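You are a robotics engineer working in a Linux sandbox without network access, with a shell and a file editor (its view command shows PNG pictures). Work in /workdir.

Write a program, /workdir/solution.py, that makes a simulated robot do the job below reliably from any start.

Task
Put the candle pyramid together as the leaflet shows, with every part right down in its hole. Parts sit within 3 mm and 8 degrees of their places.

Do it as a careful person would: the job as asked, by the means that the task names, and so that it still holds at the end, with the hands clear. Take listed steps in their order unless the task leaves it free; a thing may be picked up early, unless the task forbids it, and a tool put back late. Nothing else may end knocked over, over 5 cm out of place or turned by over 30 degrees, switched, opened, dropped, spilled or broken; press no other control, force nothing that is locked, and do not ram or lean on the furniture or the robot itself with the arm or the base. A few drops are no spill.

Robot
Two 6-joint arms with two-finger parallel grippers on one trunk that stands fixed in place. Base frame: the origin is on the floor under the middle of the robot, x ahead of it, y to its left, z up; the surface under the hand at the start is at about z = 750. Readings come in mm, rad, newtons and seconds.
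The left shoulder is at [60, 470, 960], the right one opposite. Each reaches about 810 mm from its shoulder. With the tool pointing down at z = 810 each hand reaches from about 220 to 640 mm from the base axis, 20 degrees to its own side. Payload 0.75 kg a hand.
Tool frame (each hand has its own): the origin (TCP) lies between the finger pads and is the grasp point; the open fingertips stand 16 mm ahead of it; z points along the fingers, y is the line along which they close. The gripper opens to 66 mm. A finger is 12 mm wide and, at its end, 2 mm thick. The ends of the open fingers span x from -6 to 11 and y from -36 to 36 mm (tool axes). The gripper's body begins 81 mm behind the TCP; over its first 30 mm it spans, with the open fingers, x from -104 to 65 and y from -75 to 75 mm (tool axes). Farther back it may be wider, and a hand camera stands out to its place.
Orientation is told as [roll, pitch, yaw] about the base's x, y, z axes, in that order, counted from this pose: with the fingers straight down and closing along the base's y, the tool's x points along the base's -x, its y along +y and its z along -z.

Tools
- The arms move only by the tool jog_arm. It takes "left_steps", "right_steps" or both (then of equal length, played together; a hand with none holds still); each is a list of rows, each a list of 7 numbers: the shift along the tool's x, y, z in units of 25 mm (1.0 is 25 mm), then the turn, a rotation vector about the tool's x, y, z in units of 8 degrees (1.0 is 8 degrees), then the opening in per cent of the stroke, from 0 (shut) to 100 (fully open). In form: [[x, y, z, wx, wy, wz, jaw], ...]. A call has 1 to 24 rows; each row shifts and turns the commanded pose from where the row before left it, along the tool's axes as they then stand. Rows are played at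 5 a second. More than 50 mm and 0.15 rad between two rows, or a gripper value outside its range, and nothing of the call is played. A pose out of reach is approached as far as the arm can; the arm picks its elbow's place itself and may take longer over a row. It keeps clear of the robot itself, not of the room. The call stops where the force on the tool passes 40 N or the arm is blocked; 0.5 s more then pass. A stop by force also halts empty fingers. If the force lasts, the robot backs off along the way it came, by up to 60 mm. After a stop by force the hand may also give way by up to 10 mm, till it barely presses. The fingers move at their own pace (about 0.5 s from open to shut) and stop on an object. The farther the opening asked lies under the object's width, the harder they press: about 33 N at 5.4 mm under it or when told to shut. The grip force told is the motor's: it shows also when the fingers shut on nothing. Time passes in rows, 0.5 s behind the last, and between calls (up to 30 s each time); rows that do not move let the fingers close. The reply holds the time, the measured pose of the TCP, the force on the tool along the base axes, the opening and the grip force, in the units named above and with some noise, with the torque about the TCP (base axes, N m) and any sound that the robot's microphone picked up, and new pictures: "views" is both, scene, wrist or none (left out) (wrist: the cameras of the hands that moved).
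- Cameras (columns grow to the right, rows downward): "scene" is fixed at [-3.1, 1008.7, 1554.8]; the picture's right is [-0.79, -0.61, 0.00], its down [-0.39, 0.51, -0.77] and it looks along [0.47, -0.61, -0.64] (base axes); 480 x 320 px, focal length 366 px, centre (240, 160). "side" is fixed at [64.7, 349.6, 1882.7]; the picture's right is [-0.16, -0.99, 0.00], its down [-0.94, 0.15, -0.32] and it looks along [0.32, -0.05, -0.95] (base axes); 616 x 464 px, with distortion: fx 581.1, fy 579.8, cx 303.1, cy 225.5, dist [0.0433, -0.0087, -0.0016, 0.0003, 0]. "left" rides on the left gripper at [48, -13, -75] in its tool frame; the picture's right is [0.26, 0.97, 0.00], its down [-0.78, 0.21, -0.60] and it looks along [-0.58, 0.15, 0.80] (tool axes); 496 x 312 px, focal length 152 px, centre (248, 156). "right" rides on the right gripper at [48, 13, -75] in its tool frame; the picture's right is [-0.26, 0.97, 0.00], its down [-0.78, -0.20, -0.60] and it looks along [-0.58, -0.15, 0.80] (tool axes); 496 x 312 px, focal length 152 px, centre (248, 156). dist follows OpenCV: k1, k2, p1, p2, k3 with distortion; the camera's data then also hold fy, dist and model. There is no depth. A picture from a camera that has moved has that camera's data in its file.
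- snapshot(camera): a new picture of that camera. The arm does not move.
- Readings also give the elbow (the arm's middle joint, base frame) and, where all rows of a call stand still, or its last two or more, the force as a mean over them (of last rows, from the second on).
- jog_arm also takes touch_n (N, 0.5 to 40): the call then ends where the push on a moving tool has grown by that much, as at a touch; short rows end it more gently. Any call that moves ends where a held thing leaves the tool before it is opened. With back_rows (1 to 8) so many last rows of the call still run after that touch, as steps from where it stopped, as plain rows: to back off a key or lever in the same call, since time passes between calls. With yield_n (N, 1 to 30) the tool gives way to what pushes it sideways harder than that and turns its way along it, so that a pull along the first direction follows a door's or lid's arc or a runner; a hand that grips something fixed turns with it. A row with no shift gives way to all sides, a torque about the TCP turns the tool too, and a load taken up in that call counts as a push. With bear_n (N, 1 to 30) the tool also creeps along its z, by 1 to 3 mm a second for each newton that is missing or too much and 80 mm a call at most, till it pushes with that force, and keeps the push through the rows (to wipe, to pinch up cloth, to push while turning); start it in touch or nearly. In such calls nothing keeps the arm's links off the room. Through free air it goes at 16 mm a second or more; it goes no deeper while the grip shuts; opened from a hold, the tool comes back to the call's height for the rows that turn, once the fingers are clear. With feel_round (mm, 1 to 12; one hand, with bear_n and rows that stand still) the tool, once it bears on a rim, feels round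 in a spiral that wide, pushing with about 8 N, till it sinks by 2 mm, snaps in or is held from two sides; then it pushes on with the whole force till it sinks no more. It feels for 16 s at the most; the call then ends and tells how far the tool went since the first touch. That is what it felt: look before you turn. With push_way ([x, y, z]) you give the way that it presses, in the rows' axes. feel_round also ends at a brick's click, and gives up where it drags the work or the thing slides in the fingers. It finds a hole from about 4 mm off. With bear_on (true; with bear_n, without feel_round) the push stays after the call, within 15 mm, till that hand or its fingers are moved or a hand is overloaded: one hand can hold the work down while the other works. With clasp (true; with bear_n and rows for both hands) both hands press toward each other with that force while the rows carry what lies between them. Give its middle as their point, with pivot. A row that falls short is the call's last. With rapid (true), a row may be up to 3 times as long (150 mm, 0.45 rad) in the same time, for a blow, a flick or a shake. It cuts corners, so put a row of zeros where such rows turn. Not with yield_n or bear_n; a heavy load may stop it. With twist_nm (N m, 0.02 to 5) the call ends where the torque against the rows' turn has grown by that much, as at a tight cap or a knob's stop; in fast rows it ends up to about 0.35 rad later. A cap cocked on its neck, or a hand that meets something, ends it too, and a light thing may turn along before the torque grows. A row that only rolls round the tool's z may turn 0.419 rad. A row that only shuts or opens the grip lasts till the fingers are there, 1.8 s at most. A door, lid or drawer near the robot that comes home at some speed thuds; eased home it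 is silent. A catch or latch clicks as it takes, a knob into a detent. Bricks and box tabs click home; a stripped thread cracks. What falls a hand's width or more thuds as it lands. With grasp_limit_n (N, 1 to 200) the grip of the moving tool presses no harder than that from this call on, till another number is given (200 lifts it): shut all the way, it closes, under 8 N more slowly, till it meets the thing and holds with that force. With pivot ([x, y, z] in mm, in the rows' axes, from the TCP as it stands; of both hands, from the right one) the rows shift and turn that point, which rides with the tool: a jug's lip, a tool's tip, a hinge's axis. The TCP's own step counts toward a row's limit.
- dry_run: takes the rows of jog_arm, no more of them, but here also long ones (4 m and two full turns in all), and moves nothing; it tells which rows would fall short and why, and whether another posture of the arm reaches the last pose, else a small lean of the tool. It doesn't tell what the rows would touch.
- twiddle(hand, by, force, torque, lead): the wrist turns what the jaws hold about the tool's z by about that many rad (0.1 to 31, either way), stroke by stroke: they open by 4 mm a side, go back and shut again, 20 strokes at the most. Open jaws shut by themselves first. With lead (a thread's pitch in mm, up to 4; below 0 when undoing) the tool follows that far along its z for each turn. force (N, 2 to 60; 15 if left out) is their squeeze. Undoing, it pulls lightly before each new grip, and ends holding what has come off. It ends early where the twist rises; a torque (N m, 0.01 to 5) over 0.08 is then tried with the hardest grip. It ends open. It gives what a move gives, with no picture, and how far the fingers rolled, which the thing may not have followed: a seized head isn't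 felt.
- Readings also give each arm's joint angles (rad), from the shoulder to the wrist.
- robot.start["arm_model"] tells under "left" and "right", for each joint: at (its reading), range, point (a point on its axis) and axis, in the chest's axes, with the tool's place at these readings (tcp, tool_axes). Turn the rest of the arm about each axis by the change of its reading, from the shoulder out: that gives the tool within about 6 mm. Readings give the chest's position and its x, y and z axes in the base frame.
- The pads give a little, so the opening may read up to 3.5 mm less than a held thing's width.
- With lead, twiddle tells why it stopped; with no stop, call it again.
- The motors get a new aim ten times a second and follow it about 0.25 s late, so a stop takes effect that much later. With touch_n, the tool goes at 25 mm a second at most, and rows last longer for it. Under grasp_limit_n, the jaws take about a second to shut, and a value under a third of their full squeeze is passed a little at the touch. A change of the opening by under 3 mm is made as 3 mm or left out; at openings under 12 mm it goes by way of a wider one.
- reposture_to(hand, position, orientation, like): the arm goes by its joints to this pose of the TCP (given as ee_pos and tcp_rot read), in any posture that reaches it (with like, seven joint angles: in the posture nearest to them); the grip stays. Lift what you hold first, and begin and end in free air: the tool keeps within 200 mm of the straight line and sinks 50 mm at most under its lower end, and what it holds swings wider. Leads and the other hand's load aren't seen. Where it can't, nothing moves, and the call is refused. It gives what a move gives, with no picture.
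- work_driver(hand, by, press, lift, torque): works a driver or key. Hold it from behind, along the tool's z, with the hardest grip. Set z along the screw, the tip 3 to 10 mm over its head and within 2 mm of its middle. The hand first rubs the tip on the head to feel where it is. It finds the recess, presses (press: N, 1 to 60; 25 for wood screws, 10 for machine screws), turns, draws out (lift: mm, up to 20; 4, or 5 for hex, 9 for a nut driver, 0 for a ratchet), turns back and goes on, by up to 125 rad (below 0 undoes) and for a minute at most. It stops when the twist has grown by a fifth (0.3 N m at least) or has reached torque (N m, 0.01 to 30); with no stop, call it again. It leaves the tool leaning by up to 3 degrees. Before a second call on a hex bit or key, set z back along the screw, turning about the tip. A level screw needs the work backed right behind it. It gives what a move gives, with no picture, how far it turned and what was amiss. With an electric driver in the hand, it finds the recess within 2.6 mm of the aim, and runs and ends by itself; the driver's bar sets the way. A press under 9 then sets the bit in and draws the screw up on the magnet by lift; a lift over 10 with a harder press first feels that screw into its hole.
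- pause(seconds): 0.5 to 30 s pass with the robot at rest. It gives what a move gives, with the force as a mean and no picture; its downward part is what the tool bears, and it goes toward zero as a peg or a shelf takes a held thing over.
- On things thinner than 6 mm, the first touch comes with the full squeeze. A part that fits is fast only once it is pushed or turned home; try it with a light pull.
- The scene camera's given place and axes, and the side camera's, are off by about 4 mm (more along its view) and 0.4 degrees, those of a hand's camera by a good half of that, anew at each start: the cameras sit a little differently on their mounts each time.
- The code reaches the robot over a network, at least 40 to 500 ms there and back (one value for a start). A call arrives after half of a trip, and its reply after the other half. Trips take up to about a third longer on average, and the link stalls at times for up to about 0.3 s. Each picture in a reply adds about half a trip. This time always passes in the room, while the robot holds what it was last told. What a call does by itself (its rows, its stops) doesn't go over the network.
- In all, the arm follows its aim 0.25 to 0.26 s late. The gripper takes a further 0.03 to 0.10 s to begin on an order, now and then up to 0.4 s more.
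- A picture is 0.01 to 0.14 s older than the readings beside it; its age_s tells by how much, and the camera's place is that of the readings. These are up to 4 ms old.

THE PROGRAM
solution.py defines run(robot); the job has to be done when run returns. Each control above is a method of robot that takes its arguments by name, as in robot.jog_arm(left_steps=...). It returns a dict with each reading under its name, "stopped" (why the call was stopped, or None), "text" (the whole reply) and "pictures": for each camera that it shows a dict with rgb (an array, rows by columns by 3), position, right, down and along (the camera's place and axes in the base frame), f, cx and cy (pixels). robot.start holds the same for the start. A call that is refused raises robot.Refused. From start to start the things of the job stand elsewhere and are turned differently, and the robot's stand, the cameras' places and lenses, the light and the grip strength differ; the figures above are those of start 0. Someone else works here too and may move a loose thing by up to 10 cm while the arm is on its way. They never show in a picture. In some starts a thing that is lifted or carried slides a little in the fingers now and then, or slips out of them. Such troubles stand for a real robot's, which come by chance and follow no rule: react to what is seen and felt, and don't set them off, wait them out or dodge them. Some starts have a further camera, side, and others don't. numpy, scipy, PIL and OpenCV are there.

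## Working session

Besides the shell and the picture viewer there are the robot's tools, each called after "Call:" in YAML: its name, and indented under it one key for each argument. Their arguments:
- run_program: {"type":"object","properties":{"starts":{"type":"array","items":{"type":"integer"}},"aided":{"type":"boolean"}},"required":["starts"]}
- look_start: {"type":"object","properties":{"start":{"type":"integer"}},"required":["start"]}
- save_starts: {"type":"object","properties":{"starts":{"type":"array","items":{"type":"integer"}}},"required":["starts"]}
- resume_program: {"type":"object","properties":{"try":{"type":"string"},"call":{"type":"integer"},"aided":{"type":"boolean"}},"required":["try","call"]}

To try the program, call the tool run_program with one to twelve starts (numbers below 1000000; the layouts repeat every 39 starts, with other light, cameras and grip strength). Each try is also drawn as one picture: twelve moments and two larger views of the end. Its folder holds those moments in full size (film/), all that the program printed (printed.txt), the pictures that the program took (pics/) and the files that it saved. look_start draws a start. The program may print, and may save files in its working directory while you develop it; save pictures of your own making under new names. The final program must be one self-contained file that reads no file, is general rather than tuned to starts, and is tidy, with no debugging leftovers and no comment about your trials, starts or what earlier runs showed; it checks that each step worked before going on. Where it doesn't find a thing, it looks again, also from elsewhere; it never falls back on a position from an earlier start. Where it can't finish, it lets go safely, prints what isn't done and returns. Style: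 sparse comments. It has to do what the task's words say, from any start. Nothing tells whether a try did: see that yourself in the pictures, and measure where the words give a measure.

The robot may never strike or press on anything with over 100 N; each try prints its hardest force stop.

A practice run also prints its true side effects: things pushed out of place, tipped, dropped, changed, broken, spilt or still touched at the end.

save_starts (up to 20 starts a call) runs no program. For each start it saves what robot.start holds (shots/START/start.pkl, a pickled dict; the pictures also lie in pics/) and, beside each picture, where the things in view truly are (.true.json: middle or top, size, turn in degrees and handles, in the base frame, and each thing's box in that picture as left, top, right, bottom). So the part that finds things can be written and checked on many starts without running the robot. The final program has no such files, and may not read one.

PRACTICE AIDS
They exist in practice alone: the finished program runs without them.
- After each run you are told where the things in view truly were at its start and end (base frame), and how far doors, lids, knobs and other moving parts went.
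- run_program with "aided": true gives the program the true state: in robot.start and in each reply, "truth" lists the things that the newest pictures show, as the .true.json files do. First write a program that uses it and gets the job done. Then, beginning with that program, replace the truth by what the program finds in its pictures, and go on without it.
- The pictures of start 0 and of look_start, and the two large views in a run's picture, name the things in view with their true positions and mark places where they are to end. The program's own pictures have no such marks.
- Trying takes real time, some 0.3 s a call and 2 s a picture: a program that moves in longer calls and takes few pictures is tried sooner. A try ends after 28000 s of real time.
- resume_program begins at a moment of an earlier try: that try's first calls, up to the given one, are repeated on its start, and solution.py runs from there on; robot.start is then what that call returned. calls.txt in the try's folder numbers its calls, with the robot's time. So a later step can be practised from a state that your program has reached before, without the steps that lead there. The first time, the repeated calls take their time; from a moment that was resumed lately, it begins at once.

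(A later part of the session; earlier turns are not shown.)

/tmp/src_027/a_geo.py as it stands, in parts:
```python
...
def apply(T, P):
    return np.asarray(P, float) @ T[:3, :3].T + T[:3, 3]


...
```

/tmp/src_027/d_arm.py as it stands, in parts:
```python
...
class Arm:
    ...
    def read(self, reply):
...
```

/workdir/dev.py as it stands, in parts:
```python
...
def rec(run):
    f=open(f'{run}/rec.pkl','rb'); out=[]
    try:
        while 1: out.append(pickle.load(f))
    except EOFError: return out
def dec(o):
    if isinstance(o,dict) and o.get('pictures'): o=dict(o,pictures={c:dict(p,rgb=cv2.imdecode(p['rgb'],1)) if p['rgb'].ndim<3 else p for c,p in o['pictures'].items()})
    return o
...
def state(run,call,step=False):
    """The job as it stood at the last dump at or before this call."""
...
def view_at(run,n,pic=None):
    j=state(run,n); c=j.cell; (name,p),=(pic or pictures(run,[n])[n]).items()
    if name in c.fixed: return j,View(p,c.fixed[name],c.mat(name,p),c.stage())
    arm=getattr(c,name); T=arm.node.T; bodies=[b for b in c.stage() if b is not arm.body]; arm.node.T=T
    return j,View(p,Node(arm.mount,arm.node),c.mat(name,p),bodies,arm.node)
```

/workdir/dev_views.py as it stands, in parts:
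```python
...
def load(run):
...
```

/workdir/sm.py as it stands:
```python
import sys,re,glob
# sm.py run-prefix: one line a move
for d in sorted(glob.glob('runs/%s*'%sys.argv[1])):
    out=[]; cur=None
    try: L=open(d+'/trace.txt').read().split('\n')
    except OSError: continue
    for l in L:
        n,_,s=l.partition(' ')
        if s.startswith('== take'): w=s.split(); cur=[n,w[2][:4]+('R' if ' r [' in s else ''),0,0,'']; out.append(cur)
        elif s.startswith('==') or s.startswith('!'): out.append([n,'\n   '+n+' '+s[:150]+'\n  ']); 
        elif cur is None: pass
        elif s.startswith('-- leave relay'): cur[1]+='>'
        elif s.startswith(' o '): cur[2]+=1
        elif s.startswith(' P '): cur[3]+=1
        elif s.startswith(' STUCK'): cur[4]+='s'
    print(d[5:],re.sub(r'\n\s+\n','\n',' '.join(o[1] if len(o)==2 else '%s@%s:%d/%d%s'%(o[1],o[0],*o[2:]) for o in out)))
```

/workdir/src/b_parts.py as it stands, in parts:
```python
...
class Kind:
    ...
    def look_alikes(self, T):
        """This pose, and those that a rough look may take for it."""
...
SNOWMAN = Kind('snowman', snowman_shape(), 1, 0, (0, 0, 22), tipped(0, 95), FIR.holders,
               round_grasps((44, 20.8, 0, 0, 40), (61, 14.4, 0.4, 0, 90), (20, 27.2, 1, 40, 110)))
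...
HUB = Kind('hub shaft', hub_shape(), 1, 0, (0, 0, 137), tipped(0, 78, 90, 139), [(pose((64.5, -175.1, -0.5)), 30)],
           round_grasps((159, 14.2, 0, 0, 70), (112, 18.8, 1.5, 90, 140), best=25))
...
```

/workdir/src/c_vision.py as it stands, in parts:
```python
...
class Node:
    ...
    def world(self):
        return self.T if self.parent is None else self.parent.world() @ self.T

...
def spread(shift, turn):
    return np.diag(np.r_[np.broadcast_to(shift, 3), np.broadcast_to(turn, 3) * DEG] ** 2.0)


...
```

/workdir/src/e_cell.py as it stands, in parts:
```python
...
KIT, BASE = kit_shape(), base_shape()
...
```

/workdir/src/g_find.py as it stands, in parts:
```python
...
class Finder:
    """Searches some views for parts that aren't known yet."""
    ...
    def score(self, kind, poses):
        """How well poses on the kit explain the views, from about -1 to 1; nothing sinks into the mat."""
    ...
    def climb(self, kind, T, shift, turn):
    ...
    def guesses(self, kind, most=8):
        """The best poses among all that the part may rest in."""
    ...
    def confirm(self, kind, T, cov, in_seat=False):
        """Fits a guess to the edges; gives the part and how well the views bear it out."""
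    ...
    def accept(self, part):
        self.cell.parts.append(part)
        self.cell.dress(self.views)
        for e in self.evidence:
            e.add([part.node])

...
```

```bash
cd /workdir && cat src/b_parts.py | sed -n 1,177p | cut -c1-200 | grep -n "KINDS\|class Kind" ; cat > t97.py <<'EOF'
exec(open('dev.py').read())
run=sys.argv[1]; a,b=map(int,sys.argv[2:4])
f=open('runs/%s/rec.pkl'%run,'rb'); j=state(run,b,True); c=j.cell; views=[]
for n in range(b+1):
    name,k,o=pickle.load(f)
    if name=='snapshot' and n>a:
        jj,v=view_at(run,n,dec(o)['pictures']); views.append(v)
        for bd in v.bodies:
            if bd.shape is KIT: bd.T=c.kit.T
c.parts=[p for p in c.parts if p.kind is not HUB]
F=Finder(c,views)
for kind in (HUB,SNOWMAN,HUB):
  res=[]
  t=time.time()
  for T in F.guesses(kind):
    s,U=F.climb(kind,T,(4,4,4),(7,7,7))
    if s>0.1:
        for W in kind.look_alikes(U):
            part,q=F.confirm(kind,W,spread(4,7)); res.append((q,len(res),part))
            print(kind.name,'%.2f'%s,apply(part.world(),kind.shape.middle),part.world()[:3,2],'q %.2f'%q,'col %.2f'%F.score(kind,part.node.T[None])[0])
  print(time.time()-t)
  if kind is SNOWMAN: F.accept(max(res)[2])
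EOF
python t97.py 034_start138 5 43
```

```text
108:class Kind:
177:KINDS = DISC, CROSS, HUB, VANE, POST, SNOWMAN, FIR, CANDLE
hub shaft 0.78 [613.74 -27.49 789.32] [-0.91  0.39  0.13] q 0.92 col 0.69
hub shaft 0.21 [698.37 178.1  835.27] [ 0.88 -0.25 -0.4 ] q 0.00 col 0.19
hub shaft 0.21 [706.15 167.72 851.41] [ 0.64  0.01 -0.77] q 0.00 col 0.23
hub shaft 0.21 [709.3  155.64 852.28] [ 0.6   0.22 -0.77] q 0.00 col 0.18
hub shaft 0.21 [710.97 153.11 851.16] [ 0.55  0.38 -0.75] q 0.00 col 0.16
hub shaft 0.21 [722.09 143.82 851.83] [ 0.35  0.53 -0.77] q 0.00 col 0.13
hub shaft 0.21 [730.64 137.46 852.38] [ 0.18  0.64 -0.75] q 0.00 col 0.13
hub shaft 0.21 [739.85 134.9  851.45] [-0.03  0.62 -0.78] q 0.00 col 0.09
hub shaft 0.21 [756.66 139.52 852.94] [-0.34  0.56 -0.76] q 0.00 col 0.05
hub shaft 0.21 [764.93 145.9  853.08] [-0.51  0.43 -0.75] q 0.00 col 0.18
hub shaft 0.21 [768.78 152.94 853.32] [-0.59  0.28 -0.76] q 0.00 col 0.23
hub shaft 0.21 [771.02 166.45 852.69] [-0.65  0.01 -0.76] q 0.00 col 0.26
hub shaft 0.21 [769.89 176.57 851.88] [-0.6  -0.23 -0.77] q 0.00 col 0.25
hub shaft 0.21 [767.88 188.82 852.99] [-0.52 -0.48 -0.71] q 0.00 col 0.21
hub shaft 0.21 [760.63 195.12 852.67] [-0.36 -0.61 -0.71] q 0.00 col 0.13
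hub shaft 0.21 [741.4  198.77 852.29] [-0.07 -0.65 -0.76] q 0.00 col 0.05
hub shaft 0.21 [730.16 195.43 852.22] [ 0.15 -0.62 -0.77] q 0.00 col 0.11
hub shaft 0.21 [719.97 194.77 851.17] [ 0.32 -0.52 -0.79] q 0.00 col 0.19
hub shaft 0.21 [714.79 189.33 849.11] [ 0.47 -0.43 -0.77] q 0.00 col 0.19
hub shaft 0.21 [705.59 176.96 849.88] [ 0.61 -0.17 -0.78] q 0.00 col 0.23
hub shaft 0.27 [760.28 102.11 775.56] [-0.75  0.66  0.  ] q 0.00 col 0.27
hub shaft 0.26 [743.06  59.18 801.63] [-0.85  0.16 -0.5 ] q 0.00 col 0.24
hub shaft 0.26 [672.01  71.95 814.45] [ 0.66 -0.08 -0.75] q 0.00 col -0.21
hub shaft 0.26 [675.22  56.13 817.88] [ 0.63  0.25 -0.74] q 0.00 col -0.11
hub shaft 0.26 [681.53  48.37 815.19] [ 0.52  0.45 -0.72] q 0.00 col -0.11
hub shaft 0.26 [688.77  41.22 814.22] [ 0.28  0.58 -0.76] q 0.00 col -0.23
hub shaft 0.26 [697.76  38.82 815.39] [ 0.1   0.62 -0.78] q 0.00 col -0.07
hub shaft 0.26 [709.52  38.26 815.9 ] [-0.11  0.63 -0.77] q 0.00 col -0.01
hub shaft 0.26 [718.68  37.42 817.17] [-0.32  0.59 -0.74] q 0.00 col -0.06
hub shaft 0.26 [725.84  50.88 817.6 ] [-0.47  0.38 -0.8 ] q 0.00 col -0.16
hub shaft 0.26 [729.85  59.21 814.03] [-0.59  0.21 -0.78] q 0.00 col -0.14
hub shaft 0.26 [734.11  66.93 813.94] [-0.66 -0.02 -0.75] q 0.00 col 0.04
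hub shaft 0.26 [728.52  73.69 815.75] [-0.59 -0.18 -0.79] q 0.00 col -0.07
hub shaft 0.26 [725.98  87.16 814.13] [-0.5  -0.39 -0.78] q 0.00 col -0.15
hub shaft 0.26 [719.26  96.96 813.27] [-0.35 -0.57 -0.74] q 0.00 col -0.12
hub shaft 0.26 [710.46 100.18 817.74] [-0.08 -0.63 -0.78] q 0.00 col -0.05
hub shaft 0.26 [699.16 102.36 818.65] [ 0.11 -0.63 -0.77] q 0.00 col 0.04
hub shaft 0.26 [684.52  91.83 816.06] [ 0.42 -0.5  -0.76] q 0.00 col -0.18
hub shaft 0.26 [677.02  83.73 816.5 ] [ 0.57 -0.35 -0.75] q 0.00 col -0.13
hub shaft 0.26 [674.13  78.84 815.86] [ 0.61 -0.27 -0.75] q 0.00 col -0.15
hub shaft 0.19 [706.11 138.43 761.92] [ 0.07 -0.89  0.45] q 0.00 col 0.19
hub shaft 0.19 [680.13  92.5  823.08] [ 0.63 -0.06 -0.77] q 0.00 col 0.20
hub shaft 0.19 [679.08  83.66 824.27] [ 0.63  0.11 -0.77] q 0.00 col 0.17
hub shaft 0.19 [688.36  71.2  823.65] [ 0.45  0.44 -0.78] q 0.00 col 0.09
hub shaft 0.19 [697.07  65.57 823.02] [ 0.31  0.55 -0.77] q 0.00 col 0.09
hub shaft 0.19 [706.    61.68 824.18] [ 0.11  0.62 -0.78] q 0.00 col 0.06
hub shaft 0.19 [712.58  62.12 822.1 ] [-0.08  0.6  -0.8 ] q 0.00 col 0.04
hub shaft 0.19 [721.7   65.25 824.71] [-0.21  0.58 -0.79] q 0.00 col 0.04
hub shaft 0.19 [735.04  71.73 822.31] [-0.5   0.45 -0.74] q 0.00 col 0.06
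hub shaft 0.19 [738.87  86.48 825.34] [-0.58  0.17 -0.8 ] q 0.00 col 0.16
hub shaft 0.19 [739.33  95.63 823.23] [-0.59 -0.01 -0.81] q 0.00 col 0.14
hub shaft 0.19 [736.47 106.37 821.79] [-0.56 -0.25 -0.79] q 0.00 col 0.09
hub shaft 0.19 [733.58 114.82 825.64] [-0.42 -0.42 -0.8 ] q 0.00 col 0.06
hub shaft 0.19 [729.31 120.26 827.93] [-0.31 -0.52 -0.8 ] q 0.00 col 0.10
hub shaft 0.19 [718.43 124.11 823.8 ] [-0.1  -0.66 -0.75] q 0.00 col 0.06
hub shaft 0.19 [705.08 120.99 823.56] [ 0.16 -0.62 -0.77] q 0.00 col 0.06
hub shaft 0.19 [694.59 119.41 823.14] [ 0.33 -0.58 -0.74] q 0.00 col 0.11
hub shaft 0.19 [687.55 111.12 820.81] [ 0.47 -0.39 -0.79] q 0.00 col 0.06
hub shaft 0.19 [681.67 103.57 822.58] [ 0.61 -0.22 -0.76] q 0.00 col 0.21
hub shaft 0.36 [789.29 182.26 824.19] [-0.81  0.34 -0.48] q 0.00 col 0.36
hub shaft 0.36 [717.71 199.69 836.87] [ 0.63  0.02 -0.78] q 0.00 col 0.06
hub shaft 0.36 [722.1  188.6  838.34] [ 0.6   0.2  -0.77] q 0.00 col 0.05
hub shaft 0.36 [726.86 179.64 838.55] [ 0.51  0.44 -0.74] q 0.00 col 0.03
hub shaft 0.36 [737.24 170.19 839.34] [ 0.27  0.58 -0.77] q 0.00 col 0.01
hub shaft 0.36 [747.44 166.95 838.09] [ 0.06  0.64 -0.76] q 0.00 col 0.03
hub shaft 0.36 [754.43 168.67 837.83] [-0.1   0.64 -0.76] q 0.00 col 0.03
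hub shaft 0.36 [765.23 172.   837.85] [-0.33  0.56 -0.76] q 0.00 col 0.15
hub shaft 0.36 [773.75 177.25 836.91] [-0.49  0.44 -0.75] q 0.00 col 0.27
hub shaft 0.36 [785.15 186.09 835.9 ] [-0.67  0.25 -0.7 ] q 0.00 col 0.32
hub shaft 0.36 [783.19 199.31 837.25] [-0.67 -0.01 -0.74] q 0.00 col 0.25
hub shaft 0.36 [777.31 209.63 837.79] [-0.59 -0.23 -0.77] q 0.00 col 0.24
hub shaft 0.36 [774.83 220.33 836.8 ] [-0.51 -0.43 -0.75] q 0.00 col 0.14
hub shaft 0.36 [764.72 226.22 837.35] [-0.31 -0.57 -0.76] q 0.00 col 0.09
hub shaft 0.36 [755.48 230.51 837.5 ] [-0.11 -0.65 -0.75] q 0.00 col 0.08
hub shaft 0.36 [738.77 226.   838.68] [ 0.22 -0.58 -0.78] q 0.00 col 0.07
hub shaft 0.36 [732.77 225.69 838.18] [ 0.35 -0.55 -0.76] q 0.00 col 0.04
hub shaft 0.36 [725.85 220.   836.68] [ 0.48 -0.42 -0.77] q 0.00 col 0.01
hub shaft 0.36 [718.79 208.44 837.43] [ 0.62 -0.19 -0.76] q 0.00 col 0.06
hub shaft 0.25 [789.24 250.25 828.99] [-0.96 -0.24 -0.14] q 0.00 col 0.22
hub shaft 0.21 [691.35 287.83 824.33] [ 0.79  0.07 -0.61] q 0.00 col 0.21
hub shaft 0.21 [698.93 295.93 834.01] [ 0.6  -0.04 -0.8 ] q 0.00 col 0.20
hub shaft 0.21 [699.31 281.85 833.66] [ 0.64  0.21 -0.74] q 0.00 col 0.19
hub shaft 0.21 [705.39 272.01 832.6 ] [ 0.5   0.4  -0.77] q 0.00 col 0.14
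hub shaft 0.21 [715.4  267.49 832.78] [ 0.29  0.57 -0.77] q 0.00 col 0.08
hub shaft 0.21 [724.8  263.21 832.85] [ 0.08  0.64 -0.77] q 0.00 col 0.05
hub shaft 0.21 [731.43 262.6  832.2 ] [-0.06  0.62 -0.79] q 0.00 col 0.03
hub shaft 0.21 [747.1  265.83 833.2 ] [-0.32  0.57 -0.76] q 0.00 col 0.02
hub shaft 0.21 [755.45 274.89 835.47] [-0.5   0.4  -0.77] q 0.00 col 0.16
hub shaft 0.21 [759.08 280.31 832.76] [-0.59  0.24 -0.77] q 0.00 col 0.20
hub shaft 0.21 [762.44 289.52 833.31] [-0.64  0.04 -0.77] q 0.00 col 0.22
hub shaft 0.21 [763.29 298.92 833.88] [-0.64 -0.17 -0.75] q 0.00 col 0.22
hub shaft 0.21 [754.59 312.68 835.14] [-0.49 -0.4  -0.78] q 0.00 col 0.09
hub shaft 0.21 [748.39 320.98 833.06] [-0.35 -0.55 -0.76] q 0.00 col 0.03
hub shaft 0.21 [736.39 327.09 832.56] [-0.12 -0.65 -0.75] q 0.00 col 0.06
hub shaft 0.21 [723.93 323.67 832.46] [ 0.11 -0.63 -0.77] q 0.00 col 0.09
hub shaft 0.21 [713.31 320.08 831.15] [ 0.34 -0.57 -0.75] q 0.00 col 0.14
hub shaft 0.21 [702.7  312.99 831.33] [ 0.53 -0.42 -0.74] q 0.00 col 0.19
hub shaft 0.21 [701.08 307.73 833.82] [ 0.55 -0.27 -0.79] q 0.00 col 0.21
9.82882046699524
snowman 0.86 [535.67 -20.28 794.41] [ 0.02 -0.01  1.  ] q 1.20 col 0.81
snowman 0.71 [577.42 -13.47 812.05] [-0.67  0.07  0.74] q 0.79 col 0.72
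snowman 0.51 [723.12 -45.43 813.2 ] [ 0.78 -0.27  0.56] q 0.00 col 0.50
snowman 0.51 [710.47 -43.26 804.12] [-0.8   0.26 -0.55] q 0.00 col 0.41
snowman 0.51 [728.82  85.26 810.13] [ 0.82 -0.14  0.55] q 0.00 col 0.51
snowman 0.51 [718.04  86.15 802.66] [-0.82  0.12 -0.56] q 0.00 col 0.42
snowman 0.48 [745.04 306.15 822.45] [0.66 0.04 0.75] q 0.00 col 0.47
snowman 0.53 [715.07 173.69 788.88] [ 0.27  0.7  -0.66] q 0.00 col 0.53
snowman 0.53 [712.03 164.63 799.5 ] [-0.28 -0.69  0.66] q 0.00 col 0.31
snowman 0.54 [708.29 279.62 787.3 ] [ 0.17  0.7  -0.7 ] q 0.00 col 0.54
snowman 0.54 [706.56 268.86 795.53] [-0.07 -0.72  0.69] q 0.00 col 0.31
2.6890931129455566
hub shaft 0.75 [613.18 -27.35 788.8 ] [-0.91  0.4   0.13] q 0.94 col 0.67
hub shaft 0.23 [703.8  163.62 845.66] [ 0.73  0.15 -0.66] q 0.00 col 0.22
hub shaft 0.23 [707.98 171.85 852.64] [ 0.65  0.01 -0.76] q 0.00 col 0.21
hub shaft 0.23 [711.81 160.38 853.23] [ 0.61  0.25 -0.75] q 0.00 col 0.17
hub shaft 0.23 [715.57 152.51 850.72] [ 0.5   0.42 -0.76] q 0.00 col 0.15
hub shaft 0.23 [721.38 146.3  852.77] [ 0.4   0.51 -0.76] q 0.00 col 0.14
hub shaft 0.23 [733.13 141.17 852.04] [ 0.16  0.62 -0.77] q 0.00 col 0.13
hub shaft 0.23 [739.85 139.41 851.02] [-0.01  0.65 -0.76] q 0.00 col 0.10
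hub shaft 0.23 [755.21 146.34 853.37] [-0.31  0.54 -0.78] q 0.00 col 0.06
hub shaft 0.23 [766.87 148.63 852.38] [-0.51  0.44 -0.74] q 0.00 col 0.21
hub shaft 0.23 [770.46 159.94 853.96] [-0.62  0.26 -0.74] q 0.00 col 0.24
hub shaft 0.23 [772.06 171.17 852.29] [-0.64 -0.02 -0.77] q 0.00 col 0.27
hub shaft 0.23 [773.7  188.98 852.77] [-0.66 -0.33 -0.68] q 0.00 col 0.29
hub shaft 0.23 [768.46 190.4  853.72] [-0.51 -0.44 -0.74] q 0.00 col 0.22
hub shaft 0.23 [760.42 197.04 853.29] [-0.33 -0.59 -0.74] q 0.00 col 0.10
hub shaft 0.23 [743.46 202.91 854.19] [-0.06 -0.64 -0.76] q 0.00 col 0.08
hub shaft 0.23 [731.49 201.95 854.21] [ 0.15 -0.6  -0.79] q 0.00 col 0.12
hub shaft 0.23 [722.17 200.64 853.05] [ 0.34 -0.53 -0.77] q 0.00 col 0.21
hub shaft 0.23 [715.96 192.45 849.33] [ 0.48 -0.4  -0.78] q 0.00 col 0.19
hub shaft 0.23 [707.73 181.69 849.75] [ 0.63 -0.17 -0.76] q 0.00 col 0.22
hub shaft 0.27 [755.4  104.26 780.56] [-0.81  0.59 -0.02] q 0.00 col 0.28
hub shaft 0.25 [738.45  64.27 796.49] [-0.88  0.26 -0.39] q 0.51 col 0.24
hub shaft 0.25 [663.29  77.81 812.41] [ 0.65 -0.02 -0.76] q 0.00 col -0.33
hub shaft 0.25 [666.45  63.97 813.35] [ 0.59  0.23 -0.77] q 0.00 col -0.35
hub shaft 0.25 [671.08  56.76 815.21] [ 0.51  0.43 -0.74] q 0.00 col -0.28
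hub shaft 0.25 [681.28  48.38 815.94] [ 0.32  0.57 -0.76] q 0.00 col -0.23
hub shaft 0.25 [691.29  44.76 813.51] [ 0.08  0.66 -0.75] q 0.00 col -0.31
hub shaft 0.25 [703.44  42.73 812.58] [-0.2   0.64 -0.74] q 0.00 col -0.19
hub shaft 0.25 [710.36  48.3  810.46] [-0.34  0.57 -0.75] q 0.00 col -0.26
hub shaft 0.25 [721.77  56.87 815.09] [-0.54  0.35 -0.77] q 0.00 col -0.15
hub shaft 0.25 [723.24  64.33 818.58] [-0.57  0.19 -0.8 ] q 0.00 col -0.06
hub shaft 0.25 [725.53  68.71 814.62] [-0.62  0.14 -0.77] q 0.00 col -0.08
hub shaft 0.25 [723.81  82.81 815.08] [-0.61 -0.14 -0.78] q 0.00 col -0.15
hub shaft 0.25 [716.33  90.2  816.34] [-0.5  -0.34 -0.79] q 0.00 col -0.23
hub shaft 0.25 [712.31 102.78 815.47] [-0.35 -0.56 -0.75] q 0.00 col -0.05
hub shaft 0.25 [702.38 107.38 812.99] [-0.12 -0.64 -0.75] q 0.00 col -0.38
hub shaft 0.25 [685.5  106.66 815.03] [ 0.13 -0.64 -0.76] q 0.00 col -0.29
hub shaft 0.25 [679.91 103.74 813.31] [ 0.31 -0.57 -0.76] q 0.00 col -0.29
hub shaft 0.25 [669.69  96.23 812.18] [ 0.51 -0.42 -0.75] q 0.00 col -0.30
hub shaft 0.25 [666.99  90.54 813.81] [ 0.58 -0.32 -0.75] q 0.00 col -0.24
hub shaft 0.23 [694.93 150.65 767.49] [ 0.52 -0.83  0.2 ] q 0.00 col -0.05
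hub shaft 0.27 [775.17 221.86 845.31] [-0.66 -0.15 -0.74] q 0.00 col 0.24
hub shaft 0.27 [712.41 216.88 844.69] [ 0.65  0.03 -0.76] q 0.00 col 0.05
hub shaft 0.27 [712.58 204.39 847.52] [ 0.61  0.2  -0.77] q 0.00 col 0.06
hub shaft 0.27 [718.96 194.54 847.05] [ 0.49  0.42 -0.77] q 0.00 col 0.02
hub shaft 0.27 [727.31 187.11 847.52] [ 0.31  0.57 -0.76] q 0.00 col 0.03
hub shaft 0.27 [738.75 184.78 846.67] [ 0.1   0.65 -0.75] q 0.00 col 0.05
hub shaft 0.27 [751.34 184.6  849.09] [-0.17  0.63 -0.76] q 0.00 col 0.04
hub shaft 0.27 [760.08 186.21 845.82] [-0.34  0.61 -0.71] q 0.00 col 0.10
hub shaft 0.27 [764.59 190.48 845.63] [-0.48  0.5  -0.72] q 0.00 col 0.16
hub shaft 0.27 [774.7  210.93 847.89] [-0.62  0.15 -0.77] q 0.00 col 0.23
hub shaft 0.27 [775.6  217.21 845.54] [-0.66 -0.01 -0.76] q 0.00 col 0.23
hub shaft 0.27 [772.66 225.5  846.85] [-0.62 -0.18 -0.77] q 0.00 col 0.23
hub shaft 0.27 [766.02 240.37 845.88] [-0.46 -0.5  -0.73] q 0.00 col 0.12
hub shaft 0.27 [762.41 243.96 846.96] [-0.39 -0.56 -0.73] q 0.00 col 0.07
hub shaft 0.27 [746.72 245.42 848.58] [-0.1  -0.6  -0.79] q 0.00 col 0.04
hub shaft 0.27 [739.99 247.36 844.34] [ 0.08 -0.67 -0.74] q 0.00 col 0.06
hub shaft 0.27 [729.74 244.84 847.46] [ 0.27 -0.6  -0.75] q 0.00 col 0.11
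hub shaft 0.27 [720.03 238.03 847.59] [ 0.47 -0.44 -0.76] q 0.00 col 0.09
hub shaft 0.27 [713.04 226.13 847.19] [ 0.59 -0.24 -0.77] q 0.00 col 0.09
hub shaft 0.24 [786.37 257.66 824.55] [-0.94 -0.33 -0.07] q 0.00 col 0.23
hub shaft 0.18 [689.89 312.82 805.75] [ 0.91 -0.3  -0.28] q 0.00 col 0.15
7.126129865646362
```

```bash
cd /workdir && python sm.py 034_start1 | grep -v "034_start138" | cut -c1-420 | grep -v "snowman is missing\|survey 18 seated 2"
```

```text
034_start118 
   29 == survey 19 seated 0
   hub>@29:4/2 
   81 ! NOT SEATED hub shaft [3.6,1.2,1.7] t 0.9 s 0.64
   81 ! TROUBLE the hub shaft is not right down in step>stow>carry_out
   snow@83:2/1 fir@121:2/1 snow@152:4/1 post@201:2/4 post@260:2/2 post@292:2/2 post@334:2/2 
   384 == audit [] 7
   cros@384:2/1 cand@428:4/1 cand@481:2/1 cand@527:2/1 candR>@568:4/1 cand@623:4/1 
   704 == audit [0.7] 12
   hub@704:5/3s vane@771:0/0 
   787 ! stopped stopped in row 5 (left hand): the held thing left the tool; the commanded pose is now the measured one
   787 ! TROUBLE the vane is not where it was in approach>reach>travel>follow>play
   789 ! forget vane
   812 == survey 19 seated 13
   vane@812:2/1 vane@846:2/1 vane@886:2/1 vane@938:0/0 
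   946 ! replan
   vane@946:0/0 
   978 ! stopped stopped in row 22 (left hand): the held thing left the tool; the commanded pose is now the measured one
   978 ! TROUBLE the vane is not where it was in approach>reach>travel>follow>play
   980 ! forget vane
   1016 == survey 19 seated 16
   vane@1016:2/1 vaneR>@1053:3/1 vane@1092:9/6 
   1237 == survey 19 seated 18
   vaneR>@1237:2/2 
   1259 ! put_away
   1282 == drag [-69,0,0] from [521,242.3]
   1308 == dragged [450.6,232.7] -2.09
   vaneR>@1308:3/2 vane@1347:4/1 
   1409 == drag [50.5,6.9,0] from [450.6,232.7]
   1430 == dragged [496.5,251.6] 1.95
   1450 == audit [0.9,0.7] 19
  
034_start119 
   29 == survey 19 seated 0
   snow@29:2/1 fir@65:5/1 snow@122:2/1 post@156:2/3 post@210:2/4 post@270:2/2 post@303:2/2 
   353 == audit [] 7
   cros@353:2/1 cand@397:4/2 cand@457:2/1 cand@494:2/1 cand@532:2/1 
   587 == audit [0.5] 12
   hub@587:4/2 vane@658:3/3s vane@706:4/2 vane@757:2/1 vane@802:4/1 vane@864:2/2s 
   902 == drag [-57.4,36.7,0] from [520.4,342.8]
   922 == dragged [468.7,384.1] 1.51
   vane@922:2/1 
   957 == drag [36,-28.8,0] from [468.7,384.1]
   980 == dragged [493.8,358.1] 1.02
   981 ! TROUBLE no clear way for the left arm in audit>park>travel>route
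  
034_start120 
   29 == survey 19 seated 0
   snow@29:2/1 fir@71:2/1 snow@111:4/1 post@162:2/4 post@232:4/2 post@278:4/2 post@333:2/2 
   383 == audit [] 7
   cros@383:2/1 
   394 ! unsure look 0.86
   399 ! unsure look 0.82
   402 ! unsure look 0.73
   cand@421:3/1 cand@469:0/0 
   476 ! replan
   cand@476:3/1 cand@523:0/0 
   529 ! replan
   cand@529:4/1 cand@580:3/1 
   633 == audit [0.2] 12
   633 == drag [-57.4,36.7,0] from [521.7,236.8]
   652 == dragged [471.4,279] 1.74
   hub>@652:1/0 hub@687:4/2 vane@749:2/1 vane@790:2/1 vane@824:2/1 vane@862:4/1 vane@913:2/1 vaneR>@949:3/1 vane@995:2/1 
   1042 == drag [34.9,-29.3,0] from [471.4,279]
   1062 == dragged [504.8,248.2] 1.34
   1080 == audit [0.5,1.5] 19
  
034_start121 
   29 == survey 19 seated 0
   snow@29:3/1 fir@73:2/1 snow@110:2/1 post@142:0/0 
   159 ! stopped stopped in row 13 (left hand): the held thing left the tool; the commanded pose is now the measured one
   159 ! TROUBLE the post is not where it was in approach>reach>travel>follow>play
   161 ! forget post
   184 == survey 19 seated 3
   post@184:2/2 post@216:3/2 post@258:3/3 post@315:2/2 
   364 == audit [] 7
   cros@364:2/1 cand@409:5/2 cand@478:2/1 cand@516:3/1 cand@562:2/1 
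   618 == audit [0.5] 12
   hub>@618:1/0 hub@649:0/0 
   656 ! replan
   hub@656:6/2 vane@739:2/1 vane@782:2/1 vane@827:2/2s 
   879 == straighten hub shaft 0.67 turn -20 -19.9
   897 == straightened 1.19 -40.22
   vane@897:4/3 vaneR>@973:2/1 vane@1021:2/1 
   1072 == drag [-69,0,0] from [521.3,237]
   1092 == dragged [463.4,229.3] -4.61
   vaneR>@1092:3/3s vane@1137:2/1 
   1197 == drag [38.1,5,0] from [463.4,229.3]
   1219 == dragged [500.6,248.1] -1.37
   1238 == audit [1,1.7] 19
  
034_start123 
   29 == survey 19 seated 0
   snow@29:0/0 
   45 ! stopped stopped in row 4 (left hand): the held thing left the tool; the commanded pose is now the measured one
   45 ! TROUBLE the snow disc is not where it was in approach>reach>travel>follow>play
   47 ! forget snow disc
   70 == survey 19 seated 0
   snow@70:0/0 
   76 ! TROUBLE the snow disc is not where it was in take>seize>track_loose
   78 ! forget snow disc
   113 == survey 19 seated 0
   snow@113:5/2 fir@176:2/1 snow@226:3/1 post@263:3/2 post@308:2/2 post@340:5/4 post@421:5/4 
   531 == audit [] 7
   cros@531:2/1 cand@583:4/2s cand@637:0/0 
   643 ! replan
   cand@643:4/1 cand@703:2/1 candR>@751:2/1 cand@794:2/1 
   857 == audit [0.5] 12
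   hub@857:4/2 vane@921:0/0 
   940 ! stopped stopped in row 9 (left hand): the held thing left the tool; the commanded pose is now the measured one
   940 ! TROUBLE the vane is not where it was in approach>reach>travel>follow>play
   942 ! forget vane
   963 ! closer look fir 0.49
   981 == survey 19 seated 13
   vane@981:3/2 vane@1024:5/4 vane@1083:3/1 vane@1135:0/0 
   1142 ! replan
   vane@1142:2/2s vaneR>@1184:2/1 vane@1219:4/2 
   1271 == drag [-69,0,0] from [525.3,239.9]
   1293 == dragged [456.9,228.7] -2.83
   vaneR>@1293:2/1 vane@1325:2/1 
   1372 == drag [48.7,8,0] from [456.9,228.7]
   1393 == dragged [492,245.2] 0.83
   1393 == drag [13.6,-8.5,0] from [492,245.2]
   1415 == dragged [505.6,234.2] 0.45
   1433 == audit [2.2,0.6] 19
  
034_start124 
   29 == survey 19 seated 0
   hub@29:0/0 
   47 ! TROUBLE the hub shaft is not where it was in take>seize>track_loose
   49 ! forget hub shaft
   72 == survey 19 seated 0
   snow@72:4/1 fir@125:3/1 snow@173:4/1 post@211:2/2 post@250:3/3 post@304:3/2 post@345:2/2 
   395 == audit [] 7
   cros@395:4/2s cand@442:2/1 cand@475:2/1 cand@507:2/1 cand@540:3/3s 
   594 == audit [0.6] 12
   hub@594:6/3s vane@659:2/1 vane@694:2/1 vane@732:2/1 vane@765:2/1 vaneR>@801:2/1 vane@845:2/1 
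   915 ! closer look candle 0.54
   921 == survey 19 seated 18
   921 == drag [-54,-41.1,0] from [525.6,292.8]
   946 == dragged [466.4,256] 2.73
   vaneR@946:0/0 
   953 ! TROUBLE the vane is not where it was in take>seize>reach>review>track_loose
   955 ! forget vane
   978 ! closer look vane 0.54
   997 == survey 19 seated 18
   vaneR@997:0/0 
   1016 ! TROUBLE the grip on the vane is wrong in take>seize
   vaneR@1018:0/0 
   1034 ! TROUBLE the grip on the vane is wrong in take>seize
   vaneR@1036:0/0 
   1052 ! stopped stopped in row 3 (right hand): the held thing left the tool; the commanded pose is now the measured one
   1052 ! TROUBLE the vane is not where it was in take>slide>follow>play
   1054 ! forget vane
   1094 == survey 19 seated 18
   vaneR>@1094:4/3 vane@1148:2/1 
   1185 == drag [42.2,26.3,0] from [466.4,256]
   1206 == dragged [495.4,279.5] -0.82
   1224 == audit [0.5,1.7] 19
  
034_start125 
   29 == survey 19 seated 0
   hub>@29:3/1 snow@73:3/2 fir@118:2/1 snow@160:3/1 post@204:2/2 post@242:5/2 post@303:3/2 post@350:2/2 
   399 == audit [] 7
   cros@399:2/1 cand@437:3/1 cand@486:2/1 cand@523:3/1 candR>@575:2/1 cand@620:2/1 
   674 == audit [0.2] 12
   hub@674:4/2 vane@730:2/1 vane@768:2/1 vane@803:2/1 vane@845:3/2 vaneR>@898:3/2 vane@937:2/2s 
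   986 == drag [-69,0,0] from [525.6,235.3]
   1007 == dragged [467.2,226.6] -4.77
   vaneR>@1007:2/2s 
   1047 ! NOT SEATED vane [-0.2,-2.4,7.5] t 10.3 s 0.89
   1047 ! TROUBLE the vane is not right down in step>advance>carry_out
   vane@1049:0/0 
   1059 ! replan
   vane@1059:43/26s 
   1420 ! TROUBLE the vane does not go in in run>enter
   1424 ! put_away
   1424 ! let_go
   1433 ! forget vane
   1457 == survey 19 seated 18
   vane@1457:2/1 
   1494 == drag [38.6,5.8,0] from [467.2,226.6]
   1518 == dragged [486.7,230] -2.46
   1518 == drag [19.1,2.4,0] from [486.7,230]
   1539 == dragged [502.2,235.5] -0.91
   1558 == audit [1.9,0.8] 19
  
034_start127 
   29 == survey 19 seated 0
   snow@29:3/1 fir@71:2/1 snow@107:2/1 post@144:2/2 post@174:5/2 post@235:3/2 post@279:2/2 
   339 == audit [] 7
   cros@339:2/1 cand@383:3/2s cand@428:2/1 cand@466:2/1 cand@506:2/1 
   574 == audit [0.6] 12
   596 == survey 19 seated 12
   vane>@596:2/1 
   633 == drag [-69,0,0] from [527,237.2]
   658 == dragged [453.6,226.3] -2.4
   hub>@658:1/0 hub@687:9/4 vane@791:10/7 vane@876:2/1 vane@908:3/1 vane@967:2/1 vane@1022:3/2 vaneR>@1072:3/1 vane@1124:3/2 
   1167 == drag [53.7,8,0] from [453.6,226.3]
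   1187 == dragged [483.9,233.3] 0.62
   1187 == drag [23.3,1,0] from [483.9,233.3]
   1210 == dragged [505,229.9] -1.68
   1228 == audit [0.7,1.9] 19
  
034_start128 
   29 == survey 19 seated 0
   hub>@29:2/1 
   51 ! unsure look 0
   54 ! unsure look 0
   63 ! unsure look 0.7
   snow@71:4/1 fir@116:2/1 snow@147:3/1 post@186:4/2 post@245:3/2 post@285:2/3 post@333:3/2 
   390 == audit [] 7
   cros@390:3/1 cand@443:3/2s cand@503:3/1 cand@554:3/2 cand@598:4/1 
   603 ! unsure look 0
   655 == audit [0.9] 12
   hub@655:20/9 vane@850:2/1 vane@888:3/3 vane@931:0/0 
   949 ! stopped stopped in row 18 (left hand): the held thing left the tool; the commanded pose is now the measured one
   949 ! TROUBLE the vane is not where it was in approach>reach>travel>follow>play
   951 ! kit moved [521.5,286.4]
   951 ! forget vane
   972 ! closer look cross frame 0.51
   977 == survey 19 seated 15
   vane@977:2/1 vane@1020:2/1 vaneR>@1054:3/2 vane@1103:2/1 
   1138 == drag [-50.6,-40.2,0] from [521.5,286.4]
   1160 == dragged [459.3,255.7] 3.55
   vaneR>@1160:2/2 vane@1195:3/2 
   1244 == drag [47.7,22.9,0] from [459.3,255.7]
   1245 ! TROUBLE no clear way for the left arm in drag>reach>travel>route
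   1247 == drag [47.7,22.9,0] from [459.3,255.7]
   1252 ! TROUBLE no clear way for the left arm in drag>reach>travel>route
   1254 == drag [47.7,22.9,0] from [459.3,255.7]
   1279 == dragged [497.5,276.7] -0.4
   1298 ! NOT SEATED vane [-3.7,0.3,0.2] t 3.1 s 0.71
   1298 ! closer look vane 0.71
   1302 == audit [1.1,2] 19
  
034_start130 
   29 == survey 19 seated 0
   hub>@29:0/0 
   47 ! stopped stopped in row 5 (left hand): the held thing left the tool; the commanded pose is now the measured one
   47 ! TROUBLE the hub shaft is not where it was in approach>reach>travel>follow>play
   49 ! forget hub shaft
   72 == survey 19 seated 0
   snow@72:2/1 fir@101:2/1 snow@129:3/1 post@167:5/2 post@227:2/2 post@258:3/2 post@301:3/2 
   360 == audit [] 7
   cros@360:2/1 cand@393:2/2s 
   435 ! unsure look 0.45
   cand@438:2/1 cand@471:2/1 cand@514:2/1 
   579 == audit [0.2] 12
   hub@579:5/3s vane@658:2/1 vane@689:2/1 vane@723:2/1 vane@761:2/1 vaneR>@805:2/1 vane@844:2/1 
   882 == drag [-69,0,0] from [524,239]
   903 == dragged [465.3,229.6] -4.74
   vaneR>@903:2/2 vane@963:2/1 
   1000 == drag [38.9,6.2,0] from [465.3,229.6]
   1023 == dragged [485.8,235.4] -2.34
   1023 == drag [18.4,0.4,0] from [485.8,235.4]
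   1046 == dragged [499,242.5] -1.09
   1061 == audit [0.5,0.9] 19
  
   43 == survey 18 seated 0
   snow@43:2/1 fir@76:4/1 
  
034_start143 
   29 == survey 19 seated 0
   hubR>@29:4/1 snow@95:3/1 fir@157:2/1 snow@191:3/1 post@232:2/2 post@262:5/2 post@327:2/2 post@367:2/2 
   416 == audit [] 7
   cros@416:2/1 cand@462:2/2s cand@494:0/0 
   501 ! replan
   cand@501:2/2s candR>@535:2/1 cand@577:5/1 cand@641:2/2 
   691 == audit [0.7] 12
   hub@691:7/2 vane@785:2/1 vane@824:2/1 vane@858:2/1 vane@891:4/2 vaneR>@940:3/1 vane@987:6/4 vaneR>@1055:2/1 vane@1098:2/1 
   1159 == audit [0.4,2] 19
  
```

```bash
cd /workdir && cat src/f_paths.py
```

```text
# ---------------------------------------------------------------- keeping clear

def finger_cloud():
    fine, coarse = FINGERS[1].surface(3.5)[0], FINGERS[1].surface(8.0)[0]
    return np.vstack([fine[fine[:, 2] > -5], coarse[coarse[:, 2] <= -5]])


BACK_OFF, HOVER, SHOULDER = 40.0, 16.0, np.eye(6)[1]
PARKS = {'left': (300, 620, 1060), 'right': (300, -520, 1060)}
LEANS = [Z, -Z, *np.c_[polygon(1, 8), np.zeros(8)]]
FINGER_CLOUD, PALM_CLOUD = finger_cloud(), PALM.surface(14.0)[0]


def finger_points(width):
    one = FINGER_CLOUD + (0, width / 2, 0)
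    return np.vstack([one, one * (1, -1, 1)])


class Sweep:
    """How far a hand, with what it holds, keeps from everything else."""

    def __init__(self, cell, arm, width, held=None, ignore=(), extra=(), alone=False):
        self.arm = arm
        self.points = np.vstack([finger_points(width), PALM_CLOUD])
        self.margins = np.interp(self.points[:, 2], (-90, -50, 0, 18), (7, 3.5, 1.5, 0.5))
        if held is not None:
            self.points = np.vstack([self.points, held])
            self.margins = np.r_[self.margins, np.zeros(len(held))]
        self.floor = cell.kit.T[2, 3] - 12
        bodies = [(b.shape, b.world()) for b in (*cell.fixtures, cell.room, cell.stand)] + list(extra)
        bodies += [(p.kind.shape, p.world()) for p in cell.parts if p not in ignore and p.arm is not arm
                   and not (alone and p.arm)]
        if not alone:
            other = cell.other(arm)
            bodies += hand_bodies(other, other.q, other.width)
        self.bodies = [(shape, inv(T), apply(T, shape.middle)) for shape, T in bodies]

    def room(self, q, T=None, enough=10.0):
        P = apply(self.arm.hand(q) if T is None else T, self.points)
        elbow, wrist = self.arm.frames(q)[1][2:4]
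        P, margins = np.vstack([P, np.linspace(elbow, wrist, 8)]), np.r_[self.margins, np.full(8, 50)]
        least = min(enough, (P[:, 2] - self.floor - margins).min())
        for shape, back, middle in self.bodies:
            if least < -4:
                break
            near = dot(P - middle, P - middle) < (shape.radius + margins + least) ** 2
            if near.any():
                reach = margins[near].max() + least + 1
                least = min(least, (shape.distance(apply(back, P[near]), reach) - margins[near]).min())
        return least

    def passes(self, a, b, need, slack):
        """Whether the straight way in joint space keeps `need` mm clear; less is asked near the given tight postures."""
        lever, s = np.array([700, 700, 600, 330, 330, 110.0]), 0.0
        length = norm((b - a) * lever) + 1e-6
        while s < 1:
            q = a + (b - a) * s
            wanted = min([need] + [room - 1 + 0.08 * norm((q - at) * lever) for at, room in slack])
            room = self.room(q, enough=45.0)
            if room < wanted:
                return False
            s += max(room - wanted / 2, 8) / length
        return True


def hand_bodies(arm, q, width):
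    T = arm.hand(q)
    return [(PALM, T), *((s, T @ pose((0, side * width / 2, 0))) for side, s in FINGERS.items()),
            *((LINK, link) for link in arm.links(q))]


def sweep_now(cell, arm):
    part = cell.held(arm)
    width, held = (arm.width, apply(part.node.T, part.kind.points)) if part else (max(arm.width, arm.opening * 0.66), None)
    sweep = Sweep(cell, arm, width, held, extra=cell.hazards)
    return sweep if sweep.room(arm.q) > 0 else Sweep(cell, arm, width, held)


def route(sweep, start, goal):
    """Joint postures from start to goal that keep clear, by way of lifted ones where need be."""
    arm = sweep.arm
    slack = [(q, sweep.room(q, enough=30.0)) for q in (start, goal)]

    def lifted(q, height, way=0, jitter=0.0):
        T, up = arm.hand(q), None
        if way < 3:
            up = arm.solve(shifted(T, (Z + unit((arm.shoulder - T[:3, 3]) * (1, 1, 0)) * 0.3 * way) * height))
        if up is None or np.abs(up - q).max() > 1.2:
            up = q - SHOULDER * height / 450
        return np.clip(up + RNG.normal(size=6) * (1, 1, 1, 1, 1, 0) * jitter, arm.low, arm.high)

    def ways():
        yield []
        for way, height in itertools.product((0, 3, 1), (40, 80, 130, 190)):
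            yield [lifted(start, height, way), lifted(goal, height, way)]
        for n in range(45):
            heights, kinds = RNG.uniform((20, 70, 70, 20), (60, 260, 260, 60)), RNG.integers(0, 5, 2).repeat(2)
            yield [lifted(q, h, way, (h > 60) * n / 150) for q, h, way in zip((start, start, goal, goal), heights, kinds)]

    for need in 22, 12, 6, 2:
        for way in ways():
            way = [start, *way, goal]
            if all(sweep.passes(a, b, need, slack) for a, b in zip(way, way[1:])):
                return way
    raise Trouble('no clear way for the %s arm' % arm.side)


def travel(cell, arm, goal, short=False):
    """Goes to a posture; with `short`, only as far as there is ample room."""
    for _ in range(3):
        cell.resync(arm)
        sweep = sweep_now(cell, arm)
        way, path = route(sweep, arm.q, goal), []
        for a, b in zip(way, way[1:]):
            count = 2 + int(max(norm(arm.fk(a)[:3, 3] - arm.fk(b)[:3, 3]) / 26, np.abs(b - a).max() / 0.085))
            path += [a + (b - a) * (0.5 * s + 1.5 * s * s - s ** 3) for s in np.arange(1, count + 1) / count]
        most = max(sweep.room(q, enough=31.0) for q in path[::3]) if short else 0
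        while short and path and sweep.room(path[-1], enough=30.0) < min(30, most - 1):
            path.pop()
        if not path or cell.follow(arm, path) and np.abs(arm.q - path[-1]).max() < 2.5 * DEG:
            return
    raise Trouble('the %s arm is held up' % arm.side)


def solved(arm, T, point=None):
    """The posture for a pose; given a point on the tool, it may lean a little about that where the arm is at its limit."""
    q = arm.solve(T)
    for by in () if point is None else np.radians([1, 2, 4, 7, 11]):
        if q is None:
            leaning = (arm.solve(spin(by, axis, apply(T, point)) @ T) for axis in LEANS)
            q = min((q for q in leaning if q is not None), key=lambda q: awkwardness(arm, q), default=None)
    if q is None:
        raise Trouble('out of the reach of the %s arm' % arm.side)
    return q


def first_reached(arm, goals):
    return next((T for T in goals if arm.solve(T) is not None), goals[-1])


def withdraw(cell, arm):
    """Draws a hand up or back out of a tight place."""
    cell.resync(arm)
    for _ in range(8):
        sweep, T = sweep_now(cell, arm), arm.hand()
        if sweep.room(arm.q) > 8:
            return
        goals = [shifted(T, 15 * way) for way in (Z, unit(Z - T[:3, 2]), -T[:3, 2])]
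        rooms = [-99 if arm.solve(U) is None else sweep.room(arm.solve(U), U) for U in goals]
        slide(cell, arm, goals[0 if cell.held(arm) and rooms[0] > -99 else int(np.argmax(rooms))], 5.0)


def park(cell, arm):
    q = solved(arm, pose(PARKS[arm.side], tool(0)))
    if np.abs(q - arm.q).max() > 0.1:
        travel(cell, arm, q)


def reach(cell, arm, goal, review):
    """Goes to the pose that goal() gives; on the way, with room still to spare, review() gets a fresh view."""
    travel(cell, arm, solved(arm, goal()), short=True)
    review(cell.look(arm))
    travel(cell, arm, solved(arm, goal()))


def slide(cell, arm, goal, step=8.0, tolerance=None, point=PAD, loose=np.zeros(3)):
    """Moves a point on the tool in a straight line, and then, if asked, trims till it is within the tolerance."""
    start = arm.hand() @ pose(point)
    d = gap(goal @ pose(point), start)
    length = max(norm(d[:3]), norm(d[3:]) * 200)
    count = 1 + int(length / step)
    path = [solved(arm, nudge(start, d * k / count) @ pose(-point), point) for k in range(1, count + 1)]
    if np.abs(np.diff([arm.q, *path], axis=0)).max() > 0.7:
        raise Trouble('no straight way for the %s arm' % arm.side)
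    if (length > 3 or not tolerance or not arm.in_step) and not cell.follow(arm, path):
        raise Trouble('the %s arm is held up' % arm.side)
    if tolerance:
        cell.settle(arm, path[-1], tolerance, point, loose)


def back_off(cell, arm, way):
    goals = [shifted(arm.hand(), way * BACK_OFF * share) for share in (1, 0.75, 0.5, 0.3)]
    slide(cell, arm, first_reached(arm, goals), 6.0)


def vantage(cell, arm, target, distance, cost, suits=None):
    """A clear posture from which the hand's camera has the target in the open upper half of its picture."""
    sweep, found = Sweep(cell, arm, arm.width, extra=cell.hazards), []
    heading = math.atan2(*(target - arm.shoulder)[1::-1])
    for turn, slope, far, (u, v) in itertools.product(
            np.radians([0, -15, 15, -30, 30, -50, 50, -75, 75]), np.radians([5, 15, 25, 35, 45, 55, 65, 80]),
            distance * np.array([1, 1.3, 1.7, 2.3]), ((0, -0.3), (0, -0.6))):
        sight = rot(Z * (heading + turn)) @ (math.cos(slope), 0, -math.sin(slope))
        ray = arm.mount[:3, :3] @ unit((u, v, 1))
        R = tool(heading + turn, math.pi / 2 - slope - math.atan2(-ray[0], ray[2]))
        R = swing(R @ ray, sight) @ R
        T = pose(target - far * sight - R @ arm.mount[:3, 3], R)
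        if arm.ik(T) is not None:
            found.append((cost(sight, far) + 0.2 * abs(turn) - 0.2 * v, len(found), T))
    for _, _, T in sorted(found):
        q = arm.solve(T)
        if q is not None and sweep.room(q, T, 25.0) >= 25 and (suits is None or suits(T @ arm.mount)):
            return q
    return None
```

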